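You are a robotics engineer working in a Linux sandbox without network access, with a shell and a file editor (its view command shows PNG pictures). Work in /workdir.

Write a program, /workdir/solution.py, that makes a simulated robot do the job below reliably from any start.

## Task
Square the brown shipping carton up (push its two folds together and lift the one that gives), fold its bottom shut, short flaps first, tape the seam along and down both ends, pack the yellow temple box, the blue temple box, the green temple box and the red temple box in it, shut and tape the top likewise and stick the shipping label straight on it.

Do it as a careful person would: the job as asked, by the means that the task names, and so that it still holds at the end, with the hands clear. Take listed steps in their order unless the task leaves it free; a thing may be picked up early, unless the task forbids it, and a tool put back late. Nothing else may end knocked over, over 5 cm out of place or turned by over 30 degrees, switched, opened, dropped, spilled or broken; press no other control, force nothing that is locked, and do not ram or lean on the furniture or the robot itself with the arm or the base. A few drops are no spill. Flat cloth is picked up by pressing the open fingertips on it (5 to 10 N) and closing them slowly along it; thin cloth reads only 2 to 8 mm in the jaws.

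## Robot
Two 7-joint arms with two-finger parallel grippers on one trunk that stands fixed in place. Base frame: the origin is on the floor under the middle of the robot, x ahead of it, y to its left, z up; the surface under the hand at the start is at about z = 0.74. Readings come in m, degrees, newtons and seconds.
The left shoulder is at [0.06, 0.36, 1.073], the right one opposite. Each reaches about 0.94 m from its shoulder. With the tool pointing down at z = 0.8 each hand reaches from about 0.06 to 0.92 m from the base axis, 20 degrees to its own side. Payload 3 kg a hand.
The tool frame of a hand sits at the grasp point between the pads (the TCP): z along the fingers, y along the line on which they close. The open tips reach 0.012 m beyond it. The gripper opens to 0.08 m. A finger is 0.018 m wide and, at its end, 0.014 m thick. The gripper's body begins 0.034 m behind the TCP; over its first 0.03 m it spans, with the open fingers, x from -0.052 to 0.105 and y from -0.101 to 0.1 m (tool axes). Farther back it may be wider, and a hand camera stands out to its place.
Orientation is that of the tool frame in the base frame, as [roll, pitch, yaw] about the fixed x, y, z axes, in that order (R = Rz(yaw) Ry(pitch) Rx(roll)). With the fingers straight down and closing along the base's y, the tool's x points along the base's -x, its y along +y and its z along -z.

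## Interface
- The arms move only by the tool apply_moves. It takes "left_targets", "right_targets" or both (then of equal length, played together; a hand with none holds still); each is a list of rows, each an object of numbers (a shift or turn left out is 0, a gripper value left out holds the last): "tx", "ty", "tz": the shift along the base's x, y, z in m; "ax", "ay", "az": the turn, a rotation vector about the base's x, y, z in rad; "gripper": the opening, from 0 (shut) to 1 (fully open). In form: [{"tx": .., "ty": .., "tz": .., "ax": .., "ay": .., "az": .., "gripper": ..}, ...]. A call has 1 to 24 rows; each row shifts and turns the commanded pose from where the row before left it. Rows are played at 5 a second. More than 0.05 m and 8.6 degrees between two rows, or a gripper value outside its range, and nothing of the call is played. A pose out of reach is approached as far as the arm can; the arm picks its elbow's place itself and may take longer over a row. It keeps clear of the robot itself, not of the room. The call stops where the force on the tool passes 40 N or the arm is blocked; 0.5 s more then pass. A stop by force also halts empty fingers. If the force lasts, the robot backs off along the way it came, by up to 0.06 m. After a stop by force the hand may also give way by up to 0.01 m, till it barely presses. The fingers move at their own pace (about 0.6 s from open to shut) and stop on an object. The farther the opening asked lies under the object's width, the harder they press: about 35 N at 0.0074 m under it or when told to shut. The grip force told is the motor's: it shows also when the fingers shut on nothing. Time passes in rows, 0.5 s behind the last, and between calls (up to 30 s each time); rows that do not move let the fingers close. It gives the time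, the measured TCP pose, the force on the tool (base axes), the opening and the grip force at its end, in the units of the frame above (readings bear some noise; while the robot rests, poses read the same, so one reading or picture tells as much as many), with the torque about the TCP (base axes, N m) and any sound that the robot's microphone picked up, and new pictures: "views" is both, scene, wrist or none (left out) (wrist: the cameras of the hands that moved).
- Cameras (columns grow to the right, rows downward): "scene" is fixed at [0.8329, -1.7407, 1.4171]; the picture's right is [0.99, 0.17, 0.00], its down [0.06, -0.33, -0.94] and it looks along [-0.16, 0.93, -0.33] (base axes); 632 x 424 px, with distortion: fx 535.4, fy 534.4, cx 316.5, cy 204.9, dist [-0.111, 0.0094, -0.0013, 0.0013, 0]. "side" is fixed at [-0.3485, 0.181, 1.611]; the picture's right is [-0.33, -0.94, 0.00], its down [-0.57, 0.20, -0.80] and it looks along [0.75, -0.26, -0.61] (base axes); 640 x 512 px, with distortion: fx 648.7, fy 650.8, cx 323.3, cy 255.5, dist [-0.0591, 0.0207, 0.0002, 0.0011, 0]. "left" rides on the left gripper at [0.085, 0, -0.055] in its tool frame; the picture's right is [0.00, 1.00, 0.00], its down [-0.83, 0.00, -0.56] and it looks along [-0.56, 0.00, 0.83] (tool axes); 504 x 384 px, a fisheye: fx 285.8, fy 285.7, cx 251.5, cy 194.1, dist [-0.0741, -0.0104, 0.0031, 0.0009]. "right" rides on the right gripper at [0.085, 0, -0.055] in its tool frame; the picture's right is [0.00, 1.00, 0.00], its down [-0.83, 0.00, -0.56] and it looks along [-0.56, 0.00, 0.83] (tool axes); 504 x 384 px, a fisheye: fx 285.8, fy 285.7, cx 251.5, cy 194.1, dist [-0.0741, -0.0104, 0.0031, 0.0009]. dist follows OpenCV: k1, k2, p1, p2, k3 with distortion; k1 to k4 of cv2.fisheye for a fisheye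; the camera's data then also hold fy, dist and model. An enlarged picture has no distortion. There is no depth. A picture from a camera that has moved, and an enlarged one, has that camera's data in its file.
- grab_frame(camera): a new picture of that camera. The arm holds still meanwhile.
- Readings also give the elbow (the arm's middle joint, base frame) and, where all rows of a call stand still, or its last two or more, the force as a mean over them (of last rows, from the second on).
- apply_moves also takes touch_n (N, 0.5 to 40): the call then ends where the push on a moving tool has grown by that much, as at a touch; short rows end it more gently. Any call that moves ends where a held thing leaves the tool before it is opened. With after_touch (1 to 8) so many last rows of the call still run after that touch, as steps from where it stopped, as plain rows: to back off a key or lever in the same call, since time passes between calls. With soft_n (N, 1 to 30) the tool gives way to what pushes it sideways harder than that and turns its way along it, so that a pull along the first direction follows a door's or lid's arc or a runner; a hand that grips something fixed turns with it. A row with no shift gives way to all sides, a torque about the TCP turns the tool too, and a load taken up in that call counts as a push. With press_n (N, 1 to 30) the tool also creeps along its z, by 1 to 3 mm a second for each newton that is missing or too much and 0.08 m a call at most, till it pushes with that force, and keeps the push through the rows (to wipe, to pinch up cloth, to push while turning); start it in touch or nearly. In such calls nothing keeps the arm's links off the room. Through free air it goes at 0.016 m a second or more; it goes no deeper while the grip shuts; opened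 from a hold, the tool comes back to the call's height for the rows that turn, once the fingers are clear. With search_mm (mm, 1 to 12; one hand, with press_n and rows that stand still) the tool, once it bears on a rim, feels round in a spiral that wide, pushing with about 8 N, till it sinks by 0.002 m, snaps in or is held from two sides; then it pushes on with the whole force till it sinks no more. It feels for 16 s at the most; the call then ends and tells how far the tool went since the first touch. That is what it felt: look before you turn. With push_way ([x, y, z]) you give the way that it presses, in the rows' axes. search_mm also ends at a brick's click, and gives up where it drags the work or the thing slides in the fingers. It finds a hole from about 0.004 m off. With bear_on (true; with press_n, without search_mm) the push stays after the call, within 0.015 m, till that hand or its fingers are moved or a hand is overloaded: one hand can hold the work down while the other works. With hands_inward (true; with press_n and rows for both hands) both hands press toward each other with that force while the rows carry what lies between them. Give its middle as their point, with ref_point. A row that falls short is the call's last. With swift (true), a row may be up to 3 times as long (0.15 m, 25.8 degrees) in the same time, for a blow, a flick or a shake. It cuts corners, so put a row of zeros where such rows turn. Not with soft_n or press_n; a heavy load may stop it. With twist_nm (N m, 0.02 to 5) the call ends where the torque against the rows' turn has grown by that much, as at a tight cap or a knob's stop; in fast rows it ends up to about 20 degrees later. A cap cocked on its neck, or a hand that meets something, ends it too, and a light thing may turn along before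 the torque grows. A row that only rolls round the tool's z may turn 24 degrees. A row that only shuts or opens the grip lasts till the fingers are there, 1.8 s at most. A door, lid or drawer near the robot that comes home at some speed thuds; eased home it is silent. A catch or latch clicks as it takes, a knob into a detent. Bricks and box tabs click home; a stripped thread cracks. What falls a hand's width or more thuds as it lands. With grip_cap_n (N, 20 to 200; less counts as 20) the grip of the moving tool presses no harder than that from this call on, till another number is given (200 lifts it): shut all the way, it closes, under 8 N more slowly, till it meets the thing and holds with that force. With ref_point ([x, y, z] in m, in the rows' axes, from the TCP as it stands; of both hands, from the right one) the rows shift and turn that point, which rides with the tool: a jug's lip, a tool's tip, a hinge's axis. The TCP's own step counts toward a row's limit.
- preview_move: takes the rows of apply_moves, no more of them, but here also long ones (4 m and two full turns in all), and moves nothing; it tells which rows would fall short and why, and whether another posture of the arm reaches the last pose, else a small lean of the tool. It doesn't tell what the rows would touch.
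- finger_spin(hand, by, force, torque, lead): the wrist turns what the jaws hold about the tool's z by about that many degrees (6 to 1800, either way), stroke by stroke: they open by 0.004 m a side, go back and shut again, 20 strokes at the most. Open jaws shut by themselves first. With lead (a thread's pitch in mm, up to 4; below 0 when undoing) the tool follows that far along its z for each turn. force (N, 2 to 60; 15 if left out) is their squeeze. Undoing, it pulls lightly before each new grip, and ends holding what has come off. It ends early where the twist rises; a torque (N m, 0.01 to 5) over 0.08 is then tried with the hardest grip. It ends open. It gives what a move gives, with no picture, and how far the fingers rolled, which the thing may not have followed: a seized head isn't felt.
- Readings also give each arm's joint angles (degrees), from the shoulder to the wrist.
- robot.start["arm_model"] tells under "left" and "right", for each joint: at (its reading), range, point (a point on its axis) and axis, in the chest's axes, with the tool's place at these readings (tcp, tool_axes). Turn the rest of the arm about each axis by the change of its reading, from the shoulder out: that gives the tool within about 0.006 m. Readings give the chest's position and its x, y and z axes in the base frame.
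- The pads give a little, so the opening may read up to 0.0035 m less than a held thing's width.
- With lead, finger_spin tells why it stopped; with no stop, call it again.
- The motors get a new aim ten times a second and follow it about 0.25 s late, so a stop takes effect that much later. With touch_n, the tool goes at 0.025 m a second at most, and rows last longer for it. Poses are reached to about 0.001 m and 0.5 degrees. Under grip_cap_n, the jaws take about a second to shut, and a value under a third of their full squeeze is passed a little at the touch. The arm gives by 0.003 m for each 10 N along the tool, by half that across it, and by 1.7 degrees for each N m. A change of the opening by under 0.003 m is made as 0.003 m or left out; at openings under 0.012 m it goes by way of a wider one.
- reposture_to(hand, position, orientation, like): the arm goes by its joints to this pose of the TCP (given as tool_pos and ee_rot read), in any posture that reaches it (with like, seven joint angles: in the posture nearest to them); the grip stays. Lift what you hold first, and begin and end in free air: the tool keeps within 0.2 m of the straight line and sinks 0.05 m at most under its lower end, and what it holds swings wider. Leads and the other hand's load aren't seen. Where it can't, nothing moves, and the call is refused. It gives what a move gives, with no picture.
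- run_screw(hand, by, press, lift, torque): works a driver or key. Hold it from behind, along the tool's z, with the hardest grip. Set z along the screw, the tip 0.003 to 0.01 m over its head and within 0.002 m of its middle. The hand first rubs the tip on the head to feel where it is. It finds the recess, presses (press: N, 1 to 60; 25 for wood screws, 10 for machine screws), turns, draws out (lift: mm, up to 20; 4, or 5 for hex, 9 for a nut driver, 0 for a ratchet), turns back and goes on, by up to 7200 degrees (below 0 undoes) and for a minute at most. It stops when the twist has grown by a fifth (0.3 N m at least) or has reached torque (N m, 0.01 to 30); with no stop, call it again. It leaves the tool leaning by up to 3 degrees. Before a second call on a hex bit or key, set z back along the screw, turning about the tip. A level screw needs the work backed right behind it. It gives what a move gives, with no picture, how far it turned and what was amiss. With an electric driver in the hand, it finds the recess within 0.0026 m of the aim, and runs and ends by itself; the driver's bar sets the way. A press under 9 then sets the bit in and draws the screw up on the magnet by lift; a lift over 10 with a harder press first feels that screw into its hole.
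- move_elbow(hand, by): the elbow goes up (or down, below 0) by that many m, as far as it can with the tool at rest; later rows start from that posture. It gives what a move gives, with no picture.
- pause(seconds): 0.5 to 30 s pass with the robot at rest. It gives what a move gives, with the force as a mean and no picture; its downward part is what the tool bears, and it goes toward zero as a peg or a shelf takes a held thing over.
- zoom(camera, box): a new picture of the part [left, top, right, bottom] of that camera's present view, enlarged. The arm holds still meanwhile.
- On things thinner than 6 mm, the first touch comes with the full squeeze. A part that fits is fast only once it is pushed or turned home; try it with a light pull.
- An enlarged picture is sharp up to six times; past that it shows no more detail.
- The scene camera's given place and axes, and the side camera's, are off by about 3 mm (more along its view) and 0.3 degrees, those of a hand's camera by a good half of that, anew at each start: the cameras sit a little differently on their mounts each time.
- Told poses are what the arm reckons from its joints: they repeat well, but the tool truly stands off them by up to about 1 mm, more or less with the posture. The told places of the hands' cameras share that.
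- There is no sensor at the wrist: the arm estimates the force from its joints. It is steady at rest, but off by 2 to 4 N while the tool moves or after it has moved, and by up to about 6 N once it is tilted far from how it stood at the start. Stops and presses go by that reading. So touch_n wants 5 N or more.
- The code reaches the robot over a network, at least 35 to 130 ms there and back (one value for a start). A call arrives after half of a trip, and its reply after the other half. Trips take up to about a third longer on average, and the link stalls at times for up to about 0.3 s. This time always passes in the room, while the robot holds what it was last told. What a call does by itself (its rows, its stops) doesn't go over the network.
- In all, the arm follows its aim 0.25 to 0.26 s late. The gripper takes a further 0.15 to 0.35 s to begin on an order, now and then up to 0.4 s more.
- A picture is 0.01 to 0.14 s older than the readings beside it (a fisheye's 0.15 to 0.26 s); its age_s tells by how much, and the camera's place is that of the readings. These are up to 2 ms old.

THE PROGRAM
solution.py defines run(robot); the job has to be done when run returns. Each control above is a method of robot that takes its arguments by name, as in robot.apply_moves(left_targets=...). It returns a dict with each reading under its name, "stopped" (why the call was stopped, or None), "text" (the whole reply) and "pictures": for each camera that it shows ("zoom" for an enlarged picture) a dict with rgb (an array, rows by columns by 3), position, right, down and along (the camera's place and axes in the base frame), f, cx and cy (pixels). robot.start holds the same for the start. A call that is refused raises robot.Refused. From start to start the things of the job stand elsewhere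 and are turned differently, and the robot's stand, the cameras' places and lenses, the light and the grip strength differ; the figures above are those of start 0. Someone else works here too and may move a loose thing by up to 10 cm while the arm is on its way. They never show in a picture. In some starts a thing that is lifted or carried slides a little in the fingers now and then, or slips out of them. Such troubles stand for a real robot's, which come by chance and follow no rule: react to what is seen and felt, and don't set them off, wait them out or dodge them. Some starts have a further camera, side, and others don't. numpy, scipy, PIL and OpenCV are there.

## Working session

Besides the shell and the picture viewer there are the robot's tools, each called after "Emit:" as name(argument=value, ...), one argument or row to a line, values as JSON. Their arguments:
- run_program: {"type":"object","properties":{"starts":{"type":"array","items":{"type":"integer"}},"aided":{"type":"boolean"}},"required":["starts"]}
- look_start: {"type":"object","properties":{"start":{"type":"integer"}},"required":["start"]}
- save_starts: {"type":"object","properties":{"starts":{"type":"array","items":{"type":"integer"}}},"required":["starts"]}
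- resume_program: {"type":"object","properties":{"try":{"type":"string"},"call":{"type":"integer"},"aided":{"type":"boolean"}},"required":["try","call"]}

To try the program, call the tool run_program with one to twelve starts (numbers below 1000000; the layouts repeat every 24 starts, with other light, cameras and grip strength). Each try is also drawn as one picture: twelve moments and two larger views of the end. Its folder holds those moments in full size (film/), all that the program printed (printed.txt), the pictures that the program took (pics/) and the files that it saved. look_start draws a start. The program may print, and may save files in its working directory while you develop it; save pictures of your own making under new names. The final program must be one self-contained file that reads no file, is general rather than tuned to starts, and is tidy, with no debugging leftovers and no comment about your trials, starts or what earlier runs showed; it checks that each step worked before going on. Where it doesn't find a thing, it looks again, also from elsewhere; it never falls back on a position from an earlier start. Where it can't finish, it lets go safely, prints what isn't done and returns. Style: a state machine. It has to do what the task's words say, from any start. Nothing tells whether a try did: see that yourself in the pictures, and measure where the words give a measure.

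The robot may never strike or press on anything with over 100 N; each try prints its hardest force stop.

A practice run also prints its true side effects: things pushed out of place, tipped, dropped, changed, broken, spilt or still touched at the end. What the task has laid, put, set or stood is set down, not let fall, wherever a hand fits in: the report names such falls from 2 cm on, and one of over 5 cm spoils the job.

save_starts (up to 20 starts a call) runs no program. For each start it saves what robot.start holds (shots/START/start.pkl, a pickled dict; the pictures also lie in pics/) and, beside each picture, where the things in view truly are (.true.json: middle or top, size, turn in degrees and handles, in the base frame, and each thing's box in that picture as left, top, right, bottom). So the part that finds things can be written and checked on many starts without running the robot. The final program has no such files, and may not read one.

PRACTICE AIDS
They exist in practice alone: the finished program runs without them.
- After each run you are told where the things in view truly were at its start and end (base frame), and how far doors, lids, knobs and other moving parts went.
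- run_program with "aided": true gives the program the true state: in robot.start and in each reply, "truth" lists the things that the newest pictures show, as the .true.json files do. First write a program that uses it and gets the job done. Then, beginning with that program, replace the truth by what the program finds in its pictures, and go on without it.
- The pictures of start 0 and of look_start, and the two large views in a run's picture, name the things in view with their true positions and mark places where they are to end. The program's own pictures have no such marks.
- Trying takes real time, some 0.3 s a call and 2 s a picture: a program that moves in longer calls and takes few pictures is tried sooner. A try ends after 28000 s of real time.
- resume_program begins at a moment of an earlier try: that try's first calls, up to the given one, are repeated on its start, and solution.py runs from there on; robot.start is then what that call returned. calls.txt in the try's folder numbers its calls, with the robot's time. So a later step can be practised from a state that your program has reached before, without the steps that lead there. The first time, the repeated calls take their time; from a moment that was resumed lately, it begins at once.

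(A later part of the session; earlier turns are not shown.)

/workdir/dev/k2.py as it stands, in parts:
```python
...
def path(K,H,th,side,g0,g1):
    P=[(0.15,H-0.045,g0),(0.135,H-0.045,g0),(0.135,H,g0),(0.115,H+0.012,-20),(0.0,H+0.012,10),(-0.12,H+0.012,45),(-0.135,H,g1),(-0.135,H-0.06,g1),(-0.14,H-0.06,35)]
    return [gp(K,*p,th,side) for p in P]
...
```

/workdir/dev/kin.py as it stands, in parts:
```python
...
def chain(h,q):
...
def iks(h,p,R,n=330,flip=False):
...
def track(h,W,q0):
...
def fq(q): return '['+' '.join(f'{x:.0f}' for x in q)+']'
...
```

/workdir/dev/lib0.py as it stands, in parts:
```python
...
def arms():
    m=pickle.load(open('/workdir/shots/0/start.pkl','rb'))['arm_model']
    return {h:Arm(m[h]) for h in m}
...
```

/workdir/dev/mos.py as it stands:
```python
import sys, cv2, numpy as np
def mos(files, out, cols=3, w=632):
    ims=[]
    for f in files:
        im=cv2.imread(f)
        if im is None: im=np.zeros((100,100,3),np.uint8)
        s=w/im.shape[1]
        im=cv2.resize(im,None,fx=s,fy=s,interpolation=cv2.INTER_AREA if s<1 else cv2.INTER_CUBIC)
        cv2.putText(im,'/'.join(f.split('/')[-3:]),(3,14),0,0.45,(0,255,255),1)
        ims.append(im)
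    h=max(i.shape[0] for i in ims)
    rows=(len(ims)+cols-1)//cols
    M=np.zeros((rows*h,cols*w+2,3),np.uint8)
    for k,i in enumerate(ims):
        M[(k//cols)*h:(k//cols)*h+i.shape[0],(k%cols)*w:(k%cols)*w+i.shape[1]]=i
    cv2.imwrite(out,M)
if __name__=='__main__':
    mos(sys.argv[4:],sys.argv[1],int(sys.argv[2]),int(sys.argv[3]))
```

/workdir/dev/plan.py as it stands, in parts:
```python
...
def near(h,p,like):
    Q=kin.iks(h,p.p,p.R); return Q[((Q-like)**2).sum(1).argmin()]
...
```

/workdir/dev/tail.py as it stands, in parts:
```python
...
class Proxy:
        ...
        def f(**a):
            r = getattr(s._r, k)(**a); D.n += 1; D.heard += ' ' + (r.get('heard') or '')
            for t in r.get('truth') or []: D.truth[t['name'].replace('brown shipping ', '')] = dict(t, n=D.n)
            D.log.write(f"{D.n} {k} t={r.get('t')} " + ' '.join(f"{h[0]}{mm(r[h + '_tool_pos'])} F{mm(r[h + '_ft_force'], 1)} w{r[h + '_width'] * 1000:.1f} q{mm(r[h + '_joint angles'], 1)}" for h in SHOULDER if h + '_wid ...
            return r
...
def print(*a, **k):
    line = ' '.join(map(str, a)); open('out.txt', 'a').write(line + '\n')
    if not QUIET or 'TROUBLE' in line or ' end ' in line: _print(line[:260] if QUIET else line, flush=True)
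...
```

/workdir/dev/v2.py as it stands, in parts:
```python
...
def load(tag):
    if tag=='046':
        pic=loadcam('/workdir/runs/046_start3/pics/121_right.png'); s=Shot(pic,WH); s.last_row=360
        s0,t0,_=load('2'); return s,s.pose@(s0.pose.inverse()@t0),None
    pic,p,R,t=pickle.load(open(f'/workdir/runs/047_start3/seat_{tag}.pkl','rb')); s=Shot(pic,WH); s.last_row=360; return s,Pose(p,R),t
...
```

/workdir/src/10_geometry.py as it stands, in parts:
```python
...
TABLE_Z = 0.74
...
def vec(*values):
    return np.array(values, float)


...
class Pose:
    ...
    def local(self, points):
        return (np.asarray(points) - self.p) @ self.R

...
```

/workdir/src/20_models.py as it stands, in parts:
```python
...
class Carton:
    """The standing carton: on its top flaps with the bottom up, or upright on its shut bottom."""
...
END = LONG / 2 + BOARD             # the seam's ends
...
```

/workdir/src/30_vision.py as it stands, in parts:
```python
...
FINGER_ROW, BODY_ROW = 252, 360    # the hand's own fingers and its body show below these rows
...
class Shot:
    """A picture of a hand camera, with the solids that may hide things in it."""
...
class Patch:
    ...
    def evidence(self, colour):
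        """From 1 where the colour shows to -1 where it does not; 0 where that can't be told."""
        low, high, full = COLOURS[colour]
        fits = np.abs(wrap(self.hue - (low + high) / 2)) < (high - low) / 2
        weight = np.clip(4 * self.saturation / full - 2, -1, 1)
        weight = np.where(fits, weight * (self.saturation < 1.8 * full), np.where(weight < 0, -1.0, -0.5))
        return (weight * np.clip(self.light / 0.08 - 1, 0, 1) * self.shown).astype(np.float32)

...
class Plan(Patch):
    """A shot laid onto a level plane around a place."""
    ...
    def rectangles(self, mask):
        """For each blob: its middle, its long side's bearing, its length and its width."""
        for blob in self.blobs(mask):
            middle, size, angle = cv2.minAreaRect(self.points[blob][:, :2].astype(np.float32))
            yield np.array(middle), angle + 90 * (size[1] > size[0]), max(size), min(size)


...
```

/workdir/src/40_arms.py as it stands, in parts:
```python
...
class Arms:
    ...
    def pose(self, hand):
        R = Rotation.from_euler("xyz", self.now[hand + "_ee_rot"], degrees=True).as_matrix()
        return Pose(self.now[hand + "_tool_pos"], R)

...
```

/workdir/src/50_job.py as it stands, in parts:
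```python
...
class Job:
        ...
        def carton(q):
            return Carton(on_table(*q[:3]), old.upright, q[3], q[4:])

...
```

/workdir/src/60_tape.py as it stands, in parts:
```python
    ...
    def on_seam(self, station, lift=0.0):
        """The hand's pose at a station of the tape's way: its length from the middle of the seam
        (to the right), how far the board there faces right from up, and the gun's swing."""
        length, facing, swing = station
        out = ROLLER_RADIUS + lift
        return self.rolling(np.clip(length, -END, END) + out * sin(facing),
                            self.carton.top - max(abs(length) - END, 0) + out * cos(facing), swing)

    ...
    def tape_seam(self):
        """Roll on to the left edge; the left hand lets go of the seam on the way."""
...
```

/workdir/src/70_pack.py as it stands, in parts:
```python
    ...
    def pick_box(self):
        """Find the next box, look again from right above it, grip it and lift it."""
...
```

```bash
cd /workdir; tail -32 runs/069_start5/out.txt | cut -c1-220; echo; tail -22 runs/069_start5/log.txt | cut -c1-230; echo; tail -8 runs/069_start10/log.txt | cut -c1-230;  echo; tail -8 runs/069_start9/out.txt | cut -c1-200; tail -6 runs/069_start9/log.txt | cut -c1-200; ls runs/069_start2/pics | tail -12
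```

```text
  263 see d[-0 0] y-81.3 sh92 fl[1 2 1 1] s0.74 err[-1 -1] 0.3 Kb90 Fb90 Lw88 Rb90 
  263 inside y[-122 -77] b[59 103] g[-74 -35] | true y[-100 17 24]2 b[81 18 24]-1 g[-58 20 24]2
263 pick_box t=571 real=632
  265 boxes r[-1 2]-0
  267 boxes r[-0 2]-0
271 place_box t=588 real=648
  274 held c[1 -0 13] tilt6 s0.78 w42 true[0 -0 14]
  274 see d[-0 0] y-81.4 sh92 fl[1 2 1 1] s0.81 err[-1 -1] 0.4 Fb90 Lb90 Lw88 Rb90 
281 check_packing t=615 real=681
  283 see d[0 0] y-81.3 sh92 fl[1 2 1 1] s0.74 err[-1 -1] 0.3 Kb90 Fb90 Lw88 Rb90 
  283 inside y[-122 -77] b[59 104] g[-74 -34] r[-11 32] | true y[-101 16 24]2 b[81 18 24]-1 g[-58 20 24]2 r[11 19 22]0
283 bring_back t=617 real=685
  286 see d[1 -0] y-82.1 sh92 fl[1 2 1 1] s0.77 err[-3 -1] 1.1 Kb90 Lw88 Rb90 
  301 see d[3 3] y-60.8 sh91 fl[1 2 1 1] s0.73 err[-2 -0] -0.2 Kb90 Lb90 Lw88 
301 fold_short_flaps t=652 real=721
  310 see d[1 0] y-61.2 sh91 fl[-2 74 2 2] s0.75 err[-2 -0] 0.2 Kb90 Lb90 Lw88 Rt70 
  319 see d[1 0] y-61.6 sh91 fl[-2 74 2 72] s0.75 err[-4 -1] 0.6 Kb90 Lb90 Lt68 Lw88 Rt70 
319 fold_long_flaps t=697 real=767
  332 see d[-2 -0] y-61.3 sh92 fl[90 90 90 90] s0.86 err[-2 -1] 0.3 Kb90 Kt90 Fb90 Ft90 Lb90 Lt90 Lw88 Rb90 Rt90 
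332 take_gun t=729 real=807
  334 gun y27 moved[-25 22 0] slack11 s0.61 
  340 inhand d[2 0 -1] piv0.2 s0.57 w21.8 grip42 err h[-1 0 -1] c[-2 -1 -2]
340 bring_gun t=746 real=833
344 tape_right_end t=758 real=855
  347 inhand d[2 0 1] piv-0.3 s0.58 w21.8 grip42 err h[1 0 2] c[-0 -1 1]
  348-354 lay 174..126 depth3.7 w21.8 q[-72 76 66 93 24 40 -46] cart[-4 -0] 0.3 rrr
  356-363 lay 120..50 depth4.5 w21.8 q[-81 50 86 137 18 -11 -60] cart[-4 -0] 0.3 rrr
363 tape_seam t=793 real=911
  369-374 lay 50..-10 depth4.5 w21.8 q[-73 39 90 146 20 -28 -58] cart[-4 -0] 0.3 rrr
  377-381 lay -10..-114 depth4.5 w21.8 q[-64 16 79 151 -3 -33 -22] cart[-4 -0] 0.3 rr
381 TROUBLE a pose is out of reach ['tape_seam:1131', 'lt:1618', 'lay_tape:1096', 'move:626']
  381  Kt90 Ft90 Lb90 Lt90 Lw88 Rt90  l[-177 67 396] F[0 -1 -1] w0 e0 r[-40 -7 307] F[2 1 1] w22 e0

360 apply_moves t=785.5 r[721 -418 998] F[2 -2 -2] w21.8 q[-81 59 79 122 21 11 -58] rip   | Kb90 Kt90 Fb90 Ft90 Lb90 Lt90 Lw88  cart[-4 -0] 0.3
361 apply_moves t=788.1 r[707 -392 1012] F[3 -1 -0] w21.8 q[-82 56 81 128 20 4 -59] rip   | Kb90 Kt90 Fb90 Ft90 Lb90 Lt90 Lw88  cart[-4 -0] 0.3
362 apply_moves t=790.6 r[693 -365 1023] F[2 -2 0] w21.8 q[-82 53 84 133 19 -3 -60]    | Kb90 Kt90 Fb90 Ft90 Lb90 Lt90 Lw88  cart[-4 -0] 0.3
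363 apply_moves t=793.0 r[677 -337 1033] F[2 -2 2] w21.8 q[-81 50 86 137 18 -11 -60] rip   | Kb90 Kt90 Fb90 Ft90 Lb90 Lt90 Lw88  cart[-4 -0] 0.3
364 move_elbow t=795.9 r[677 -336 1033] F[1 -2 2] w21.8 q[-81 50 86 137 18 -10 -60]    | Kb90 Kt90 Fb90 Ft90 Lb90 Lt90 Lw88  cart[-4 -0] 0.3
365 move_elbow t=798.8 r[677 -336 1033] F[2 -2 3] w21.8 q[-81 50 86 137 18 -11 -60]    | Kb90 Kt90 Fb90 Ft90 Lb90 Lt90 Lw88  cart[-4 -0] 0.3
366 move_elbow t=801.6 r[677 -337 1033] F[2 -2 3] w21.8 q[-81 50 86 137 19 -11 -61]    | Kb90 Kt90 Fb90 Ft90 Lb90 Lt90 Lw88  cart[-4 -0] 0.3
367 move_elbow t=804.5 r[677 -337 1033] F[2 -2 3] w21.8 q[-81 50 86 137 19 -11 -61]    | Kb90 Kt90 Fb90 Ft90 Lb90 Lt90 Lw88  cart[-4 -0] 0.3
368 move_elbow t=807.3 r[677 -337 1033] F[2 -2 3] w21.8 q[-81 50 86 137 19 -11 -61]    | Kb90 Kt90 Fb90 Ft90 Lb90 Lt90 Lw88  cart[-4 -0] 0.3
369 move_elbow t=810.2 r[677 -337 1033] F[2 -2 3] w21.8 q[-81 50 86 137 19 -11 -61]    | Kb90 Kt90 Fb90 Ft90 Lb90 Lt90 Lw88  cart[-4 -0] 0.3
370 apply_moves t=812.0 r[667 -318 1037] F[2 -2 4] w21.8 q[-80 47 87 140 19 -15 -61]    | Kb90 Kt90 Fb90 Ft90 Lb90 Lt90 Lw88  cart[-4 -0] 0.3
371 apply_moves t=813.9 r[657 -300 1040] F[3 -3 5] w21.8 q[-78 45 88 142 19 -19 -60] rip   | Kb90 Kt90 Fb90 Ft90 Lb90 Lt90 Lw88  cart[-4 -0] 0.3
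372 apply_moves t=815.6 r[648 -283 1042] F[2 -3 2] w21.8 q[-77 43 89 144 19 -22 -60] rip   | Kb90 Kt90 Fb90 Ft90 Lb90 Lt90 Lw88  cart[-4 -0] 0.3
373 apply_moves t=817.2 r[638 -266 1043] F[2 -2 5] w21.8 q[-75 42 90 145 20 -25 -59]    | Kb90 Kt90 Fb90 Ft90 Lb90 Lt90 Lw88  cart[-4 -0] 0.3
374 apply_moves t=818.9 r[630 -249 1044] F[2 -3 5] w21.8 q[-73 39 90 146 20 -28 -58] rip   | Kb90 Kt90 Fb90 Ft90 Lb90 Lt90 Lw88  cart[-4 -0] 0.3
375 apply_moves t=820.2 l[566 -121 890] F[1 1 -2] w48.0 q[51 33 -5 105 118 16 -127]    | Kb90 Kt90 Fb90 Ft90 Lb90 Lt90 Lw88  cart[-4 -0] 0.3
376 apply_moves t=824.2 l[599 -41 1135] F[-0 -0 -1] w0.0 q[39 18 -12 89 35 73 -164]    | Kb90 Kt90 Fb90 Ft90 Lb90 Lt90 Lw88 Rb90 Rt90  cart[-4 -0] 0.3
377 reposture_to t=825.4 l[599 -41 1136] F[0 -2 -2] w0.0 q[32 18 -4 89 33 72 -162]    | Kb90 Kt90 Fb90 Ft90 Lb90 Lt90 Lw88 Rb90 Rt90  cart[-4 -0] 0.3
378 apply_moves t=827.3 r[620 -232 1046] F[2 -2 4] w21.8 q[-71 37 90 148 22 -31 -57] rip   | Kb90 Kt90 Ft90 Lt90 Lw88 Rb90 Rt90  cart[-4 -0] 0.3
379 apply_moves t=829.1 r[611 -214 1046] F[3 -4 8] w21.8 q[-68 31 88 149 17 -33 -50]    | Kb90 Kt90 Ft90 Lb90 Lt90 Lw88 Rb90 Rt90  cart[-4 -0] 0.3
380 apply_moves t=831.0 r[602 -199 1046] F[3 -1 2] w21.8 q[-65 19 82 151 0 -32 -26] rip   | Kb90 Kt90 Ft90 Lb90 Lt90 Lw88 Rt90  cart[-4 -0] 0.3
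381 apply_moves t=832.0 r[600 -196 1047] F[2 -1 1] w21.8 q[-64 16 79 151 -3 -33 -22]   right hand out of reach, approached as far as the arm can: row 2 (row 2: joint 6 at its end (1 is at the shoulder); short by 0.004 m and 0.0 de

377 apply_moves t=774.4 r[619 -210 1047] F[3 -0 11] w21.9 q[-63 24 79 148 3 -33 -33]   right hand out of reach, approached as far as the arm can: row 3 (row 3: joint 6 at its end (1 is at the shoulder); short by 0.003 m and 0.0 de
378 apply_moves t=775.7 r[619 -209 1047] F[3 -2 22] w21.9 q[-63 24 79 148 3 -33 -32]   right hand out of reach, approached as far as the arm can: row 4 (row 4: joint 6 at its end (1 is at the shoulder); short by 0.003 m and 0.0 de
379 apply_moves t=777.5 r[618 -210 1042] F[3 -3 23] w23.2 q[-60 21 74 148 -4 -33 -25] rip  right hand out of reach, approached as far as the arm can: row 6 (row 6: joint 6 at its end (1 is at the shoulder); short by 0.003 m and 0.
380 apply_moves t=779.3 r[617 -209 1036] F[1 -3 18] w25.6 q[-60 24 76 148 1 -33 -30] rip   | Kt90 Ft90 Lb90 Lt90 Lw88 Rt90  cart[-4 -4] 0.1
381 apply_moves t=780.0 r[617 -209 1036] F[1 -2 15] w25.6 q[-61 24 76 148 1 -33 -29]    | Kt90 Ft90 Lb90 Lt90 Lw88 Rt90  cart[-4 -4] 0.1
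382 apply_moves t=781.2 r[614 -203 1036] F[2 -3 12] w25.6 q[-60 22 76 149 1 -33 -29]   right hand out of reach, approached as far as the arm can: row 3 (row 3: joint 6 at its end (1 is at the shoulder); short by 0.003 m and 0.0 de
383 apply_moves t=782.2 r[613 -202 1037] F[1 -2 10] w25.6 q[-60 22 76 149 2 -33 -29]   right hand out of reach, approached as far as the arm can: row 2 (row 2: joint 6 at its end (1 is at the shoulder); short by 0.003 m and 0.0 de
384 apply_moves t=783.1 r[611 -200 1037] F[3 -2 8] w25.6 q[-59 21 76 149 2 -33 -29]   right hand out of reach, approached as far as the arm can: row 2 (row 2: joint 6 at its end (1 is at the shoulder); short by 0.004 m and 0.0 deg

  312 see d[-0 -0] y-61.1 sh91 fl[1 75 1 2] s0.87 err[2 1] 0.1 Kb90 Lb90 Lw88 Rt67 
  321 see d[0 0] y-61.3 sh91 fl[-0 75 1 72] s0.87 err[0 1] 0.3 Kb90 Lb90 Lt68 Lw88 Rt67 
321 fold_long_flaps t=657 real=737
  334 see d[-2 -1] y-60.6 sh91 fl[90 90 90 90] s0.90 err[4 2] -0.4 Kb90 Kt90 Fb90 Ft90 Lb90 Lt90 Lw88 Rb90 Rt90 
334 take_gun t=690 real=777
  336 gun y28 moved[-15 18 0] slack32 s0.71 
341 TROUBLE stopped in row 8 (right hand): the held thing left the tool; the commanded pose is now the measured one ['take_gun:1020', 'move:626']
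  341  Kb90 Kt88 Fb90 Ft88 Lb90 Lt90 Lw88  l[-99 2 122] F[1 -0 7] w48 e11 r[353 96 121] F[1 2 -4] w0 e0
336 grab_frame t=None     | Kb90 Kt90 Fb90 Ft90 Lb90 Lt90 Lw88 Rt90  cart[2 2] -0.4
337 reposture_to t=700.7 r[856 -505 863] F[1 -1 -3] w80.0 q[13 62 -40 71 73 50 102]    | Kb90 Kt90 Fb90 Ft90 Lb90 Lt90 Lw88 Rt90  cart[2 2] -0.4
338 grab_frame t=None     | Kb90 Kt90 Fb90 Ft90 Lb90 Lt90 Lw88 Rt90  cart[2 2] -0.4
339 apply_moves t=703.9 r[860 -507 773] F[1 1 -2] w49.9 q[8 72 -35 63 76 46 99]    | Kb90 Kt90 Fb90 Ft90 Lb90 Lt90 Lw88  cart[2 2] -0.4
340 apply_moves t=706.1 r[859 -507 773] F[2 2 -1] w22.1 q[8 71 -35 64 76 46 99]    | Kb90 Kt90 Fb90 Ft90 Lb90 Lt90 Lw88  cart[2 2] -0.4
341 apply_moves t=708.6 r[845 -516 861] F[2 0 -4] w0.0 q[13 60 -40 74 74 50 99]  stopped in row 8 (right hand): the held thing left the tool; the commanded pose is now the measured one  | Kb90 Kt88 Fb
328_right.json
328_right.png
330_right.json
330_right.png
333_right.json
333_right.png
337_right.json
337_right.png
339_right.json
339_right.png
343_right.json
343_right.png
```

```bash
cd /workdir; grep -n "boxes\|TROUBLE" runs/069_start2/out.txt | tail -12 | cut -c1-150; ls runs/069_start2/pics | tail -8; ls runs/069_start2/fit_271* runs/069_start2/fit_269*; python3 dev/mos.py /tmp/m.png 3 420 runs/069_start2/pics/268_right.png runs/069_start2/pics/270_right.png $(ls runs/069_start2/fit_271* | head -4); cat dev/kin.py
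```

```text
65:  268 boxes r[0 3]-0
66:  271 boxes
67:271 TROUBLE the red box has gone ['pick_box:1312', 'require:681']
74:  277 boxes r[0 3]-0
75:  280 boxes
76:280 TROUBLE the red box has gone ['pick_box:1312', 'require:681']
83:  286 boxes r[-0 3]-0
84:  289 boxes
85:289 TROUBLE the red box has gone ['pick_box:1312', 'require:681']
92:  295 boxes r[-0 3]-0
93:  298 boxes
94:298 TROUBLE the red box has gone ['pick_box:1312', 'require:681']
333_right.json
333_right.png
337_right.json
337_right.png
339_right.json
339_right.png
343_right.json
343_right.png
from lib0 import *
LO=A(-164,-99,-164,6,-164,-33,-209); HI=A(164,99,164,174,164,179,119)
SH={'right':A(0.06,-0.36,1.073),'left':A(0.06,0.36,1.073)}
MIR=np.diag([1.,-1,1])
def Rzs(a):
    c,s=np.cos(a),np.sin(a); o,l=np.zeros_like(a),np.ones_like(a)
    return np.stack([c,-s,o,s,c,o,o,o,l],-1).reshape(a.shape+(3,3))
def Rys(a):
    c,s=np.cos(a),np.sin(a); o,l=np.zeros_like(a),np.ones_like(a)
    return np.stack([c,o,s,o,l,o,-s,o,c],-1).reshape(a.shape+(3,3))
def chain(h,q):
    "points: shoulder, upper, elbow, fore, wrist, o7, tcp; R"
    q=np.radians(np.atleast_2d(A(q))); R=Rzs(q[:,0])@Rys(q[:,1]); P=[np.zeros((len(q),3))]
    P.append(R@A(0,0,.316)); R=R@Rzs(q[:,2]); P.append(P[-1]+R@A(.0825,0,0)); R=R@Rys(q[:,3])
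    P.append(P[-1]+R@A(-.0825,0,0.08)); P.append(P[-1]+R@A(0,0,.304)); R=R@Rzs(q[:,4])@Rys(q[:,5])
    P.append(P[-1]+R@A(-.088,0,0)); R=R@Rzs(q[:,6]); P.append(P[-1]+R@A(0,0,.207))
    P=np.stack(P,1)
    if h=='left': P=P@MIR; R=MIR@R@MIR
    return P+SH[h],R
def iks(h,p,R,n=330,flip=False):
    "all postures (degrees) within the joint ranges"
    d=A(p)-SH[h]
    if h=='left': d=MIR@d; R=MIR@R@MIR
    q7=np.radians(np.linspace(LO[6],HI[6],n)); R6=R@Rzs(-q7)
    W=d-0.207*R[:,2]+0.088*R6[:,:,0]
    a,b=np.hypot(.0825,.316),np.hypot(.0825,.384)
    c=((W**2).sum(1)-a*a-b*b)/(2*a*b); ok=np.abs(c)<1
    q4=np.arccos(np.clip(c,-1,1))+np.arctan2(.0825,.316)+np.arctan2(.0825,.384)
    w4=Rys(-q4)@A(.0825,0,.316)+A(-.0825,0,.384)
    e=np.einsum('nji,nj->ni',R6,W); r=np.hypot(e[:,0],e[:,2]); ok&=np.abs(w4[:,2])<r
    out=[]
    for s in(1,-1):
        q6=-np.arctan2(e[:,0],e[:,2])+s*np.arccos(np.clip(w4[:,2]/r,-1,1))
        q5=np.arctan2(-e[:,1]*np.sign(w4[:,0]),(e[:,0]*np.cos(q6)+e[:,2]*np.sin(q6))*np.sign(w4[:,0]))
        R3=R6@Rys(-q6)@Rzs(-q5)@Rys(-q4)
        q2=np.arccos(np.clip(R3[:,2,2],-1,1)); q1=np.arctan2(R3[:,1,2],R3[:,0,2]); q3=np.arctan2(R3[:,2,1],-R3[:,2,0])
        for f in(0,1):
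            Q=np.column_stack([q1+f*np.pi,q2*(1-2*f),q3+f*np.pi,q4,q5,q6,q7])
            Q[:,:6]=(Q[:,:6]+np.pi)%(2*np.pi)-np.pi
            Q=np.degrees(Q[ok]); out.append(Q[((Q>LO)&(Q<HI)).all(1)])
    return np.vstack(out)
def margin(Q):
    m=np.minimum(Q-LO,HI-Q); m[...,3]=np.minimum(m[...,3],Q[...,3]-45); return m.min(-1)
def dense(W,step=0.03,ang=6):
    out=[W[0]]
    for (p,R),(q,S) in zip(W[:-1],W[1:]):
        rv=Rot.from_matrix(S@R.T).as_rotvec(); k=int(max(1,np.ceil(np.linalg.norm(q-p)/step),np.ceil(np.degrees(np.linalg.norm(rv))/ang)))
        out+=[(p+(q-p)*i/k,Rot.from_rotvec(rv*i/k).as_matrix()@R) for i in range(1,k+1)]
    return out
def best_path(h,W,jump=18,q0=None,score=None):
    "max-min joint margin along a path"
    D=dense(W); back=[]; QS=[]
    for k,(p,R) in enumerate(D):
        Q=iks(h,p,R); Q=Q[np.abs(Q[:,0])<110]
        if k==0 and q0 is not None and len(Q): Q=Q[[np.abs(Q-q0).sum(1).argmin()]]
        if not len(Q): return -1,f'unreachable {k}/{len(D)}'
        m=margin(Q) if score is None else score(Q,k/len(D))
        if k==0: v=m; c=np.zeros(len(Q))
        else:
            d=np.abs(Q[:,None]-QS[-1][None]).max(2)
            t=np.where(d<jump,np.minimum(v[None],m[:,None]),-99); cc=c[None]+d**2*1e-4
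            i=(t-cc).argmax(1); r=np.arange(len(Q)); v=t[r,i]; c=cc[r,i]; back.append(i)
            if v.max()<-90: return -1,f'broken {k}/{len(D)}'
        QS.append(Q)
    i=(v-c).argmax(); m=v[i]; P=[QS[-1][i]]
    for k in range(len(D)-2,-1,-1): i=back[k][i]; P.append(QS[k][i])
    return m,A(P[::-1])
def track(h,W,q0):
    "nearest-posture tracking, like a local controller"
    q=A(q0); P=[]
    for p,R in dense(W,0.015,3):
        Q=iks(h,p,R,n=660)
        if not len(Q): return -1,A(P)
        d=((Q-q)**2).sum(1); i=d.argmin()
        if P and d[i]>35**2: return -2,A(P)
        q=Q[i]; P.append(q)
    return margin(A(P)).min(),A(P)
def fq(q): return '['+' '.join(f'{x:.0f}' for x in q)+']'
def wrist_axes(h,q):
    "wrist centre, forearm direction, joint-6 axis (as in the unmirrored right arm)"
    P=chain(h,q)[0][0]; q=np.radians(np.atleast_2d(A(q))); R=(Rzs(q[:,0])@Rys(q[:,1])@Rzs(q[:,2])@Rys(q[:,3])@Rzs(q[:,4]))[0]
    if h=='left': R=MIR@R@MIR
    return P[4],R[:,2],R[:,1]ls: cannot access 'runs/069_start2/fit_271*': No such file or directory
ls: cannot access 'runs/069_start2/fit_269*': No such file or directory
ls: cannot access 'runs/069_start2/fit_271*': No such file or directory
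[ WARN:0@0.016] global loadsave.cpp:275 findDecoder imread_('runs/069_start2/pics/268_right.png'): can't open/read file: check file path/integrity
[ WARN:0@0.026] global loadsave.cpp:275 findDecoder imread_('runs/069_start2/pics/270_right.png'): can't open/read file: check file path/integrity
```

View /tmp/m.png

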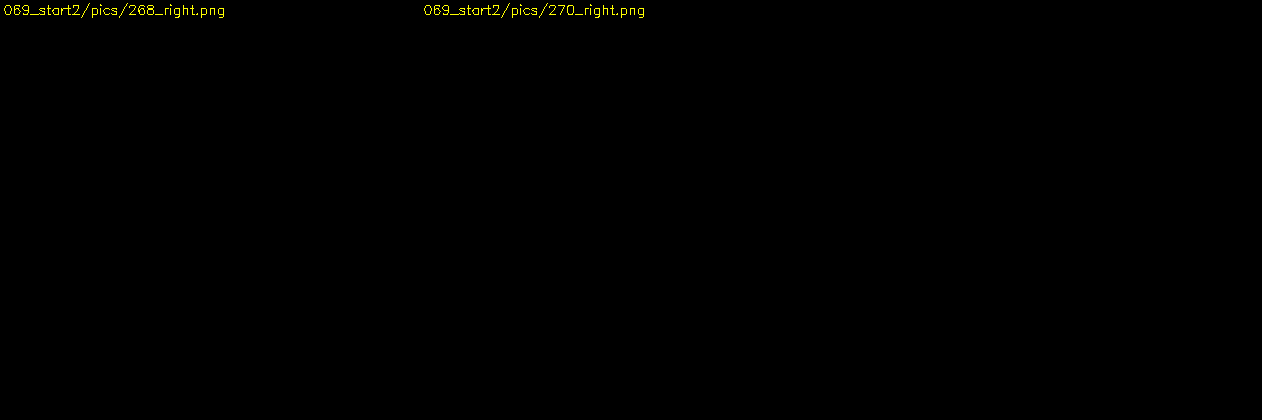

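```bash
cd /workdir; ls runs/069_start2/fit_29*; python3 dev/mos.py /tmp/m.png 2 504 runs/069_start2/pics/339_right.png runs/069_start2/pics/343_right.png
```

```text
runs/069_start2/fit_293_081.jpg
runs/069_start2/fit_295_082.jpg
runs/069_start2/fit_295_083.jpg
```

View /tmp/m.png

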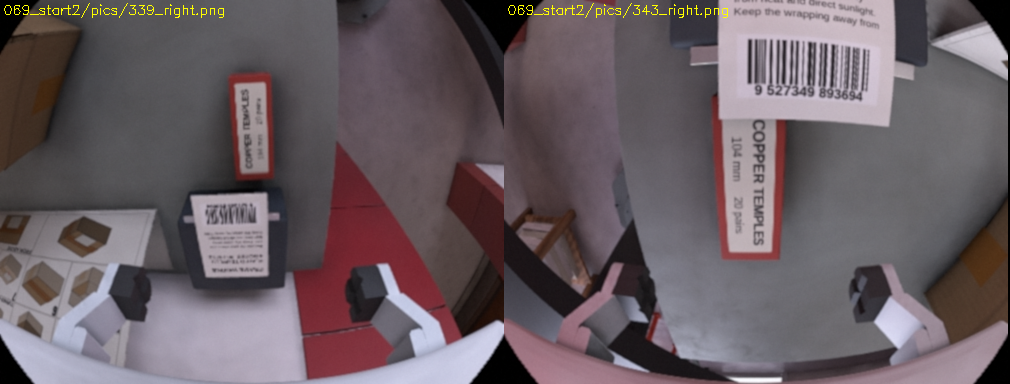

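```bash
cd /workdir; cat dev/lay.py | head -30; cat > dev/ld.py <<'EOF'
"load the built sources without the dev tail; helpers to load pictures and states"
import glob,json,pickle,sys,os
sys.path.insert(0,'/workdir/dev')
exec(''.join(open(f).read() for f in sorted(glob.glob('/workdir/src/[1-9]*.py'))))
np.set_printoptions(precision=3,suppress=True,linewidth=200)
def loadpic(f):
    d=json.load(open(f[:-4]+'.json')); d['rgb']=cv2.imread(f)[:,:,::-1].copy(); return d
def loadshot(f,last_row=FINGER_ROW):
    run=os.path.dirname(f); cam=f[:-4].split('_')[-1]; st=sorted(glob.glob(run+'/../st_*.pkl'))[0]
    return Shot(loadpic(f),pickle.load(open(st,'rb'))[3]['white'][cam],[],last_row)
def thaw(x):
    if isinstance(x,tuple) and len(x)==3 and isinstance(x[0],str) and x[0]=='obj':
        o=object.__new__(globals()[x[1]]); o.__dict__.update(thaw(x[2])); return o
    return {k:thaw(v) for k,v in x.items()} if isinstance(x,dict) else [thaw(v) for v in x] if isinstance(x,list) else x
def loadjob(pat):
    n,state,d,ad=pickle.load(open(sorted(glob.glob(pat))[-1],'rb')); j=object.__new__(Job); j.__dict__.update(thaw(d))
    j.arms=object.__new__(Arms); j.arms.__dict__.update(thaw(ad)); return j
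EOF
cat > /tmp/a.py <<'EOF'
exec(open('/workdir/dev/ld.py').read())
j=loadjob('runs/069_start2/st_*pick_box.pkl'); sh=loadshot('runs/069_start2/pics/343_right.png'); near=j.boxes['red'].pose.p
plan=Plan(sh,vec(*near[:2],TABLE_Z+0.025),0.18); e=plan.evidence('red')
print([ (np.round(m,3),round(a),round(l,3),round(w,3)) for m,a,l,w in plan.rectangles(e>0.3)], near)
m=np.abs(plan.hue-10)<20; m&=plan.saturation>0.5
print(np.percentile(plan.hue[m],[5,50,95]),np.percentile(plan.saturation[m],[5,50,95]))
cv2.imwrite('/tmp/m.png',cv2.resize((e*100+128).astype(np.uint8),None,fx=2,fy=2))
EOF
python3 /tmp/a.py
```

```text
exec(open("/workdir/dev/plan.py").read())
LAY=pickle.load(open('/workdir/dev/lay.pkl','rb'))
def layout(s):
    tr=truth(s); L={}
    L['boxes']={c:box_block(on_table(*tr[c+' temple box']['centre'][:2],tr[c+' temple box']['yaw'])) for c in PACKING_ORDER if c+' temple box' in tr}
    t=tr.get('shipping label'); L['label']=on_table(*t['centre'][:2],t['yaw']+90,FEEDER_TOP) if t else None
    L['flat']=on_table(*LAY[s][0]) if s in LAY and LAY[s][0] else None; L['gun']=on_table(*LAY[s][1],GUN_HEIGHT) if LAY[s][1] else None
    L['tr']=tr; return L
[(array([0.546, 0.063]), 45, 0.098, 0.004), (array([0.524, 0.096]), 45, 0.085, 0.004), (array([0.487, 0.057]), 180, 0.002, 0.002)] [0.54  0.078 0.74 ]
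[-0.197  3.817  6.383] [0.538 0.716 0.848]
```

```bash
cd /workdir; cat > /tmp/a.py <<'EOF'
exec(open('/workdir/dev/ld.py').read())
import kin
from kin import fq
j=loadjob('runs/069_start5/st_*tape_seam.pkl')
print(j.table.local(j.carton.pose.p), j.carton.pose.p)
for up in (True,False):
    j.carton=Carton(j.carton.pose,up)
    print('upright',up)
    for st in [(0.1,0,-38),(0.05,0,-12),(0.05,0,-35),(-0.01,0,0),(-0.01,0,-30),(-0.06,0,5),(-0.06,0,-30),(-0.114,0,-30),(-0.114,0,12),(-0.114,0,40),(-0.114,0,74),(-END-0.06,-90,74)]:
        P=j.on_seam(st); Q=kin.iks('right',P.p,P.R,n=1500); Q=Q[(np.abs(Q[:,0])<110)&(Q[:,1]>-20)]
        E=kin.chain('right',Q)[0][:,2]; o=''
        for z in (1.36,1.3,1.24,1.18,1.12):
            for sg in (0,1):
                m=(np.abs(E[:,2]-z)<0.012)&(E[:,1]<-0.36)&((np.abs(Q[:,4])<90)==(sg==0))
                if m.any(): q=Q[m][np.abs(E[m,2]-z).argmin()]; o+=f' {z}:{fq(q[[0,3,4,5,6]])}'
        print(np.round(st,2),o)
EOF
python3 /tmp/a.py; grep move_elbow runs/069_start5/log.txt | head -6 | cut -c1-120; python3 - <<'EOF'
import pickle,glob
d=pickle.load(open(sorted(glob.glob('/workdir/runs/069_start5/st_*tape_seam.pkl'))[-1],'rb'))[3]['now']; print(d['right_elbow'])
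EOF
grep -n "move_elbow" -A0 runs/069_start5/calls.txt | tail -3
```

```text
[0.0038 0.1349 0.    ] [ 0.6251 -0.2279  0.74  ]
upright True
[  0.1   0.  -38. ]  1.3:[-62 111 68 36 -83] 1.24:[-76 115 40 21 -68] 1.18:[-81 117 7 16 -46] 1.12:[-84 116 -24 18 -24]
[  0.05   0.   -12.  ]  1.36:[-74 126 96 14 -117] 1.3:[-78 127 81 -5 -116] 1.3:[-65 120 -94 -23 54] 1.24:[-80 126 -82 -4 29] 1.24:[-75 119 101 -19 -145] 1.18:[-73 120 87 -31 -141] 1.18:[-83 126 -93 8 31] 1.12:[-85 126 -98 19 28]
[  0.05   0.   -35.  ]  1.36:[-8 119 95 53 -92] 1.3:[-73 120 68 23 -87] 1.24:[-80 124 38 11 -69] 1.18:[-83 127 -5 7 -36] 1.12:[-85 124 -42 12 -9] 1.12:[-67 87 154 -33 -200]
[-0.01  0.    0.  ]  1.36:[-66 145 -28 -29 -5] 1.36:[-75 124 157 2 -185] 1.3:[-73 145 34 -30 -73] 1.3:[-78 126 -144 5 96] 1.24:[-82 131 -128 15 69] 1.18:[-83 134 -124 24 56] 1.12:[-83 136 -123 33 47]
[ -0.01   0.   -30.  ]  1.36:[-63 127 95 30 -102] 1.3:[-77 128 78 9 -99] 1.24:[-80 134 38 -3 -70] 1.24:[-65 110 -121 -24 87] 1.18:[-82 132 -53 -1 5] 1.18:[-72 106 138 -21 -179] 1.12:[-84 128 -77 9 22] 1.12:[-72 113 103 -31 -151]
[-0.06  0.    5.  ]  1.36:[-78 130 -155 9 119] 1.3:[-79 135 -138 18 89] 1.24:[-80 138 -133 27 73] 1.18:[-79 140 -131 35 63] 1.12:[-79 141 -131 43 54]
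[ -0.06   0.   -30.  ]  1.36:[-70 131 102 24 -108] 1.3:[-55 125 -83 -33 57] 1.3:[-76 129 96 5 -115] 1.24:[-72 127 -88 -16 50] 1.24:[-76 128 92 -9 -120] 1.18:[-74 127 87 -21 -123] 1.18:[-79 128 -94 -2 47] 1.12:[-72 126 83 -31 -127] 1.12:[-82 129 -97 9 43]
[ -0.11   0.   -30.  ]  1.36:[-73 133 114 18 -118] 1.3:[-61 138 -60 -29 34] 1.3:[-73 127 124 2 -141] 1.24:[-75 147 4 -20 -35] 1.24:[-71 119 164 -5 -192] 1.18:[-73 140 54 -26 -87] 1.18:[-76 127 -125 1 81] 1.12:[-80 131 -115 11 63]
[-0.11  0.   12.  ]  1.36:[-79 138 -140 22 105] 1.3:[-75 141 -134 34 85] 1.24:[-73 143 -134 43 74] 1.18:[-72 145 -135 51 66] 1.12:[-71 146 -137 58 59]
[-0.11  0.   40.  ]  1.36:[-59 144 -130 54 83] 1.3:[-55 146 -135 67 72] 1.24:[-53 147 -139 75 64] 1.18:[-52 149 -145 82 57] 1.12:[-52 150 -150 88 49]
[-0.11  0.   74.  ]  1.24:[-19 142 -146 104 55] 1.18:[-23 143 -156 109 45]
[ -0.18 -90.    74.  ]  1.12:[-15 138 -164 113 48]
upright False
[  0.1   0.  -38. ]  1.36:[-17 110 85 58 -78] 1.3:[-78 113 48 30 -65] 1.24:[-83 116 18 21 -46] 1.18:[-85 116 -13 21 -24] 1.12:[-85 114 -37 26 -8]
[  0.05   0.   -12.  ]  1.36:[-91 129 65 7 -87] 1.3:[-89 135 -19 -1 -20] 1.3:[-71 102 -152 -23 119] 1.24:[-88 129 -67 8 16] 1.24:[-73 108 115 -30 -159] 1.18:[-87 127 -81 19 23]
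[  0.05   0.   -35.  ]  1.36:[-70 119 76 38 -80] 1.36:[19 118 92 57 -82] 1.3:[-84 123 45 19 -64] 1.24:[-86 126 8 12 -38] 1.18:[-87 125 -28 14 -12] 1.12:[-87 122 -52 21 5]
[-0.01  0.    0.  ]  1.36:[-90 142 41 -15 -67] 1.36:[-84 117 -151 -10 119] 1.3:[-75 131 76 -31 -113] 1.3:[-88 131 -104 8 56] 1.24:[-87 133 -105 21 49] 1.18:[-85 134 -108 32 44] 1.12:[-83 135 -111 42 39]
[ -0.01   0.   -30.  ]  1.36:[-88 128 76 21 -84] 1.3:[-87 133 41 5 -61] 1.3:[-62 106 -120 -33 100] 1.24:[-87 135 -22 3 -12] 1.24:[-71 100 164 -25 -195] 1.18:[-87 130 -59 10 16] 1.18:[-71 106 121 -33 -159] 1.12:[-86 128 -75 20 24]
[-0.06  0.    5.  ]  1.36:[-79 141 58 -28 -81] 1.36:[-92 131 -121 4 86] 1.3:[-87 135 -114 19 66] 1.24:[-84 137 -114 31 58] 1.18:[-81 139 -116 42 51] 1.12:[-78 140 -119 51 46]
[ -0.06   0.   -30.  ]  1.36:[-90 132 83 14 -88] 1.3:[-86 137 46 -2 -64] 1.3:[-70 115 -120 -24 98] 1.24:[-85 136 -52 -1 17] 1.24:[-74 112 133 -21 -161] 1.18:[-85 132 -77 9 35] 1.18:[-72 118 102 -32 -136] 1.12:[-85 131 -87 20 38]
[ -0.11   0.   -30.  ]  1.36:[-62 129 -84 -33 71] 1.36:[-89 133 95 8 -98] 1.3:[-80 133 84 -9 -97] 1.3:[-77 129 -95 -15 70] 1.24:[-74 130 88 -23 -110] 1.24:[-82 133 -92 -0 58] 1.18:[-71 129 84 -33 -113] 1.18:[-83 133 -96 11 55] 1.12:[-83 134 -100 22 52]
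[-0.11  0.   12.  ]  1.36:[-91 137 -117 19 82] 1.3:[-81 140 -117 35 70] 1.24:[-76 142 -119 46 62] 1.18:[-72 143 -122 56 56] 1.12:[-69 144 -126 65 51]
[-0.11  0.   40.  ]  1.36:[-73 142 -120 52 70] 1.3:[-62 144 -125 66 61] 1.24:[-57 145 -130 77 55] 1.18:[-53 147 -136 85 48] 1.12:[-50 148 -142 92 42]
[-0.11  0.   74.  ]  1.3:[-28 143 -135 96 52] 1.24:[-29 144 -144 104 44] 1.18:[-30 145 -154 110 35] 1.12:[-30 146 -164 114 27]
[ -0.18 -90.    74.  ]  1.24:[-17 141 -144 105 53] 1.18:[-20 142 -154 111 45] 1.12:[-22 143 -164 115 37]
110 move_elbow t=244.9 r[682 -327 1116] F[2 -1 4] w21.8 q[-87 51 90 133 -23 3 -23]    | Kb90 Fb90 Lb90 Lw88 Rb90  cart[-
111 move_elbow t=246.4 r[682 -327 1116] F[2 -2 4] w21.8 q[-86 59 89 130 -50 7 -2]    | Kb90 Fb90 Lb90 Lw88 Rb90  cart[-5
112 move_elbow t=247.6 r[682 -326 1116] F[2 -2 4] w21.8 q[-86 66 90 128 -64 13 7]    | Kb90 Fb90 Lb90 Lw88 Rb90  cart[-5
113 move_elbow t=248.7 r[682 -327 1116] F[1 -1 4] w21.8 q[-86 74 92 126 -74 19 12]    | Kb90 Fb90 Lb90 Lw88 Rb90  cart[-
364 move_elbow t=795.9 r[677 -336 1033] F[1 -2 2] w21.8 q[-81 50 86 137 18 -10 -60]    | Kb90 Kt90 Fb90 Ft90 Lb90 Lt90 L
365 move_elbow t=798.8 r[677 -336 1033] F[2 -2 3] w21.8 q[-81 50 86 137 18 -11 -60]    | Kb90 Kt90 Fb90 Ft90 Lb90 Lt90 L
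[0.1801, -0.5889, 1.2719]
367:367 804.5 s move_elbow
368:368 807.3 s move_elbow
369:369 810.2 s move_elbow
```

```bash
cd /workdir; cat > /tmp/a.py <<'EOF'
exec(open('/workdir/dev/ld.py').read())
import kin
from kin import fq
j=loadjob('runs/069_start5/st_*tape_seam.pkl')
for up in (True,False):
    j.carton=Carton(j.carton.pose,up); sw=74 if up else 82
    sts=[(0.1,0,-38),(0.075,0,-28),(0.05,0,-18),(0.03,0,-8),(-0.01,0,0),(-0.114,0,12),(-0.114,0,40),(-0.114,0,sw),(-END,-90,sw),(-END-0.066,-90,sw)]
    W=[(P.p,P.R) for P in map(j.on_seam,sts)]
    Q=kin.iks('right',*W[0],n=1500); Q=Q[(np.abs(Q[:,0]+80)<15)&(np.abs(Q[:,4])<90)&(Q[:,5]>0)&(Q[:,1]>0)]
    for q5 in (0,-20,-35):
        q=Q[np.abs(Q[:,4]-q5).argmin()]; m,P=kin.track('right',W,q); E=kin.chain('right',P)[0][:,2]
        print(up,q5,round(m),' '.join(fq(P[i])+f'{E[i,2]:.2f}' for i in np.linspace(0,len(P)-1,5).astype(int)))
EOF
python3 /tmp/a.py; sed -n '104,109p;114,118p' runs/069_start5/log.txt | cut -c1-110; sed -n '128,140p' runs/069_start5/log.txt | cut -c1-110
```

```text
True 0 -2 [-82 69 78 117 0 16 -41]1.17 [-83 60 80 129 -3 3 -41]1.22 [-81 48 82 139 -3 -11 -41]1.27 [-76 36 84 145 0 -23 -39]1.32 [-65 21 83 150 6 -33 -33]1.36
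True -20 -2 [-83 77 79 117 -20 17 -26]1.13 [-83 65 78 128 -24 4 -24]1.19 [-80 48 78 137 -24 -11 -21]1.27 [-74 31 77 144 -20 -23 -19]1.33 [-62 15 76 150 -6 -33 -19]1.37
True -35 -2 [-84 84 81 115 -35 20 -16]1.10 [-84 69 78 126 -41 6 -11]1.17 [-79 47 74 135 -43 -11 -4]1.27 [-70 26 70 143 -33 -25 -4]1.34 [-62 15 76 150 -6 -33 -19]1.37
False 0 -2 [-85 64 84 117 0 20 -33]1.21 [-88 50 90 131 -3 4 -33]1.28 [-93 31 102 143 -3 -11 -29]1.35 [-108 16 128 149 6 -20 -25]1.39 [-120 6 162 146 50 -31 -58]1.40
False -20 -2 [-85 72 86 116 -20 22 -19]1.16 [-88 55 88 130 -26 6 -15]1.25 [-92 29 96 142 -27 -11 -8]1.35 [-119 12 134 149 -12 -20 -8]1.39 [-120 6 162 146 50 -31 -58]1.40
False -35 -2 [-85 80 88 115 -35 25 -9]1.13 [-88 61 88 128 -45 9 -1]1.22 [-91 28 92 139 -47 -11 11]1.35 [-128 10 140 148 -22 -21 2]1.40 [-120 6 162 146 50 -31 -58]1.40
104 apply_moves t=232.8 r[749 -426 1066] F[4 -1 -1] w21.8 q[-79 56 80 112 22 27 -50]    | Kb90 Fb90 Ft-2 Lb90 
105 apply_moves t=233.6 r[749 -426 1066] F[4 -2 -1] w21.8 q[-79 56 80 112 22 27 -50]    | Kb90 Fb90 Ft-2 Lb90 
106 apply_moves t=235.9 r[734 -403 1081] F[2 -4 1] w21.8 q[-82 53 83 117 22 21 -53] rip   | Kb90 Fb90 Ft-2 Lb9
107 apply_moves t=238.3 r[718 -378 1095] F[3 -3 3] w21.8 q[-84 50 88 123 21 15 -55] rip   | Kb90 Fb90 Ft-2 Lb9
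108 apply_moves t=240.8 r[700 -353 1107] F[3 -2 3] w21.8 q[-86 47 92 128 20 8 -56]    | Kb90 Fb90 Ft-2 Lb90 Lw
109 apply_moves t=243.3 r[682 -327 1116] F[3 -3 6] w21.8 q[-88 44 96 133 19 2 -56] rip   | Kb90 Fb90 Ft-2 Lb90
114 apply_moves t=250.6 r[671 -309 1120] F[2 -2 5] w21.8 q[-86 69 92 128 -79 15 17]    | Kb90 Fb90 Lb90 Lw88 R
115 apply_moves t=252.5 r[659 -292 1124] F[3 -2 6] w21.8 q[-86 65 92 130 -85 14 24] rip   | Kb90 Fb90 Lb90 Lw8
116 apply_moves t=254.1 r[648 -276 1125] F[4 -2 4] w21.8 q[-86 62 93 131 -90 12 30]    | Kb90 Fb90 Lb90 Lw88 R
117 apply_moves t=255.8 r[638 -261 1126] F[2 -3 4] w21.8 q[-86 59 93 132 -96 12 36] rip   | Kb90 Fb90 Lb90 Lw8
118 apply_moves t=257.4 r[627 -245 1128] F[4 -3 7] w21.8 q[-86 58 95 133 -100 13 41] rip   | Kb90 Fb90 Lb90 Lw
128 apply_moves t=277.0 r[548 -128 1130] F[3 -3 10] w21.8 q[-82 55 108 142 -121 32 65] rip   | Kb90 Fb90 Lb90 
129 apply_moves t=281.0 r[451 15 1011] F[3 -1 -2] w21.8 q[-59 -5 117 145 -121 63 73]    | Kb90 Fb90 Lb90 Lw88 
130 apply_moves t=284.3 l[641 -139 952] F[-1 -1 -1] w0.0 q[36 42 -1 78 36 55 -160]    | Kb90 Kt2 Fb90 Lb90 Lw8
131 apply_moves t=285.9 l[642 -138 944] F[-5 2 17] w0.0 q[36 42 -1 79 36 54 -161]    | Kb90 Kt2 Fb90 Lb90 Lw88
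132 apply_moves t=288.2 r[434 40 989] F[4 -0 -1] w21.8 q[-61 -14 123 142 -115 61 76]    | Kb90 Kt2 Fb90 Lb90 L
133 apply_moves t=289.3 r[434 39 984] F[2 -1 -1] w21.8 q[-61 -15 123 142 -115 61 77]    | Kb90 Kt2 Fb90 Lb90 L
134 grab_frame t=None     | Kb90 Kt2 Fb90 Lb90 Lw88 Rb90  cart[-7 -1] -0.1
135 apply_moves t=291.5 r[435 38 985] F[-2 4 0] w21.8 q[-61 -15 123 142 -114 61 76] rip   | Kb90 Kt2 Fb90 Lb90
136 apply_moves t=292.4 r[436 36 985] F[-3 6 0] w21.8 q[-61 -15 122 142 -115 61 76]    | Kb90 Kt2 Fb90 Lb90 Lw
137 apply_moves t=293.3 r[436 36 986] F[-4 6 1] w21.8 q[-61 -15 122 142 -115 61 76]    | Kb90 Kt2 Fb90 Lb90 Lw
138 apply_moves t=294.7 r[437 35 970] F[0 3 -0] w21.8 q[-62 -18 123 142 -115 59 80]    | Kb90 Kt2 Fb90 Lb90 Lw
139 apply_moves t=295.6 r[437 35 970] F[-1 4 0] w21.8 q[-62 -18 123 142 -115 59 80]    | Kb90 Kt2 Fb90 Lb90 Lw
140 apply_moves t=297.1 r[438 34 955] F[-2 4 -0] w21.8 q[-65 -21 126 141 -115 59 82] rip   | Kb90 Fb90 Lb90 Lw
```

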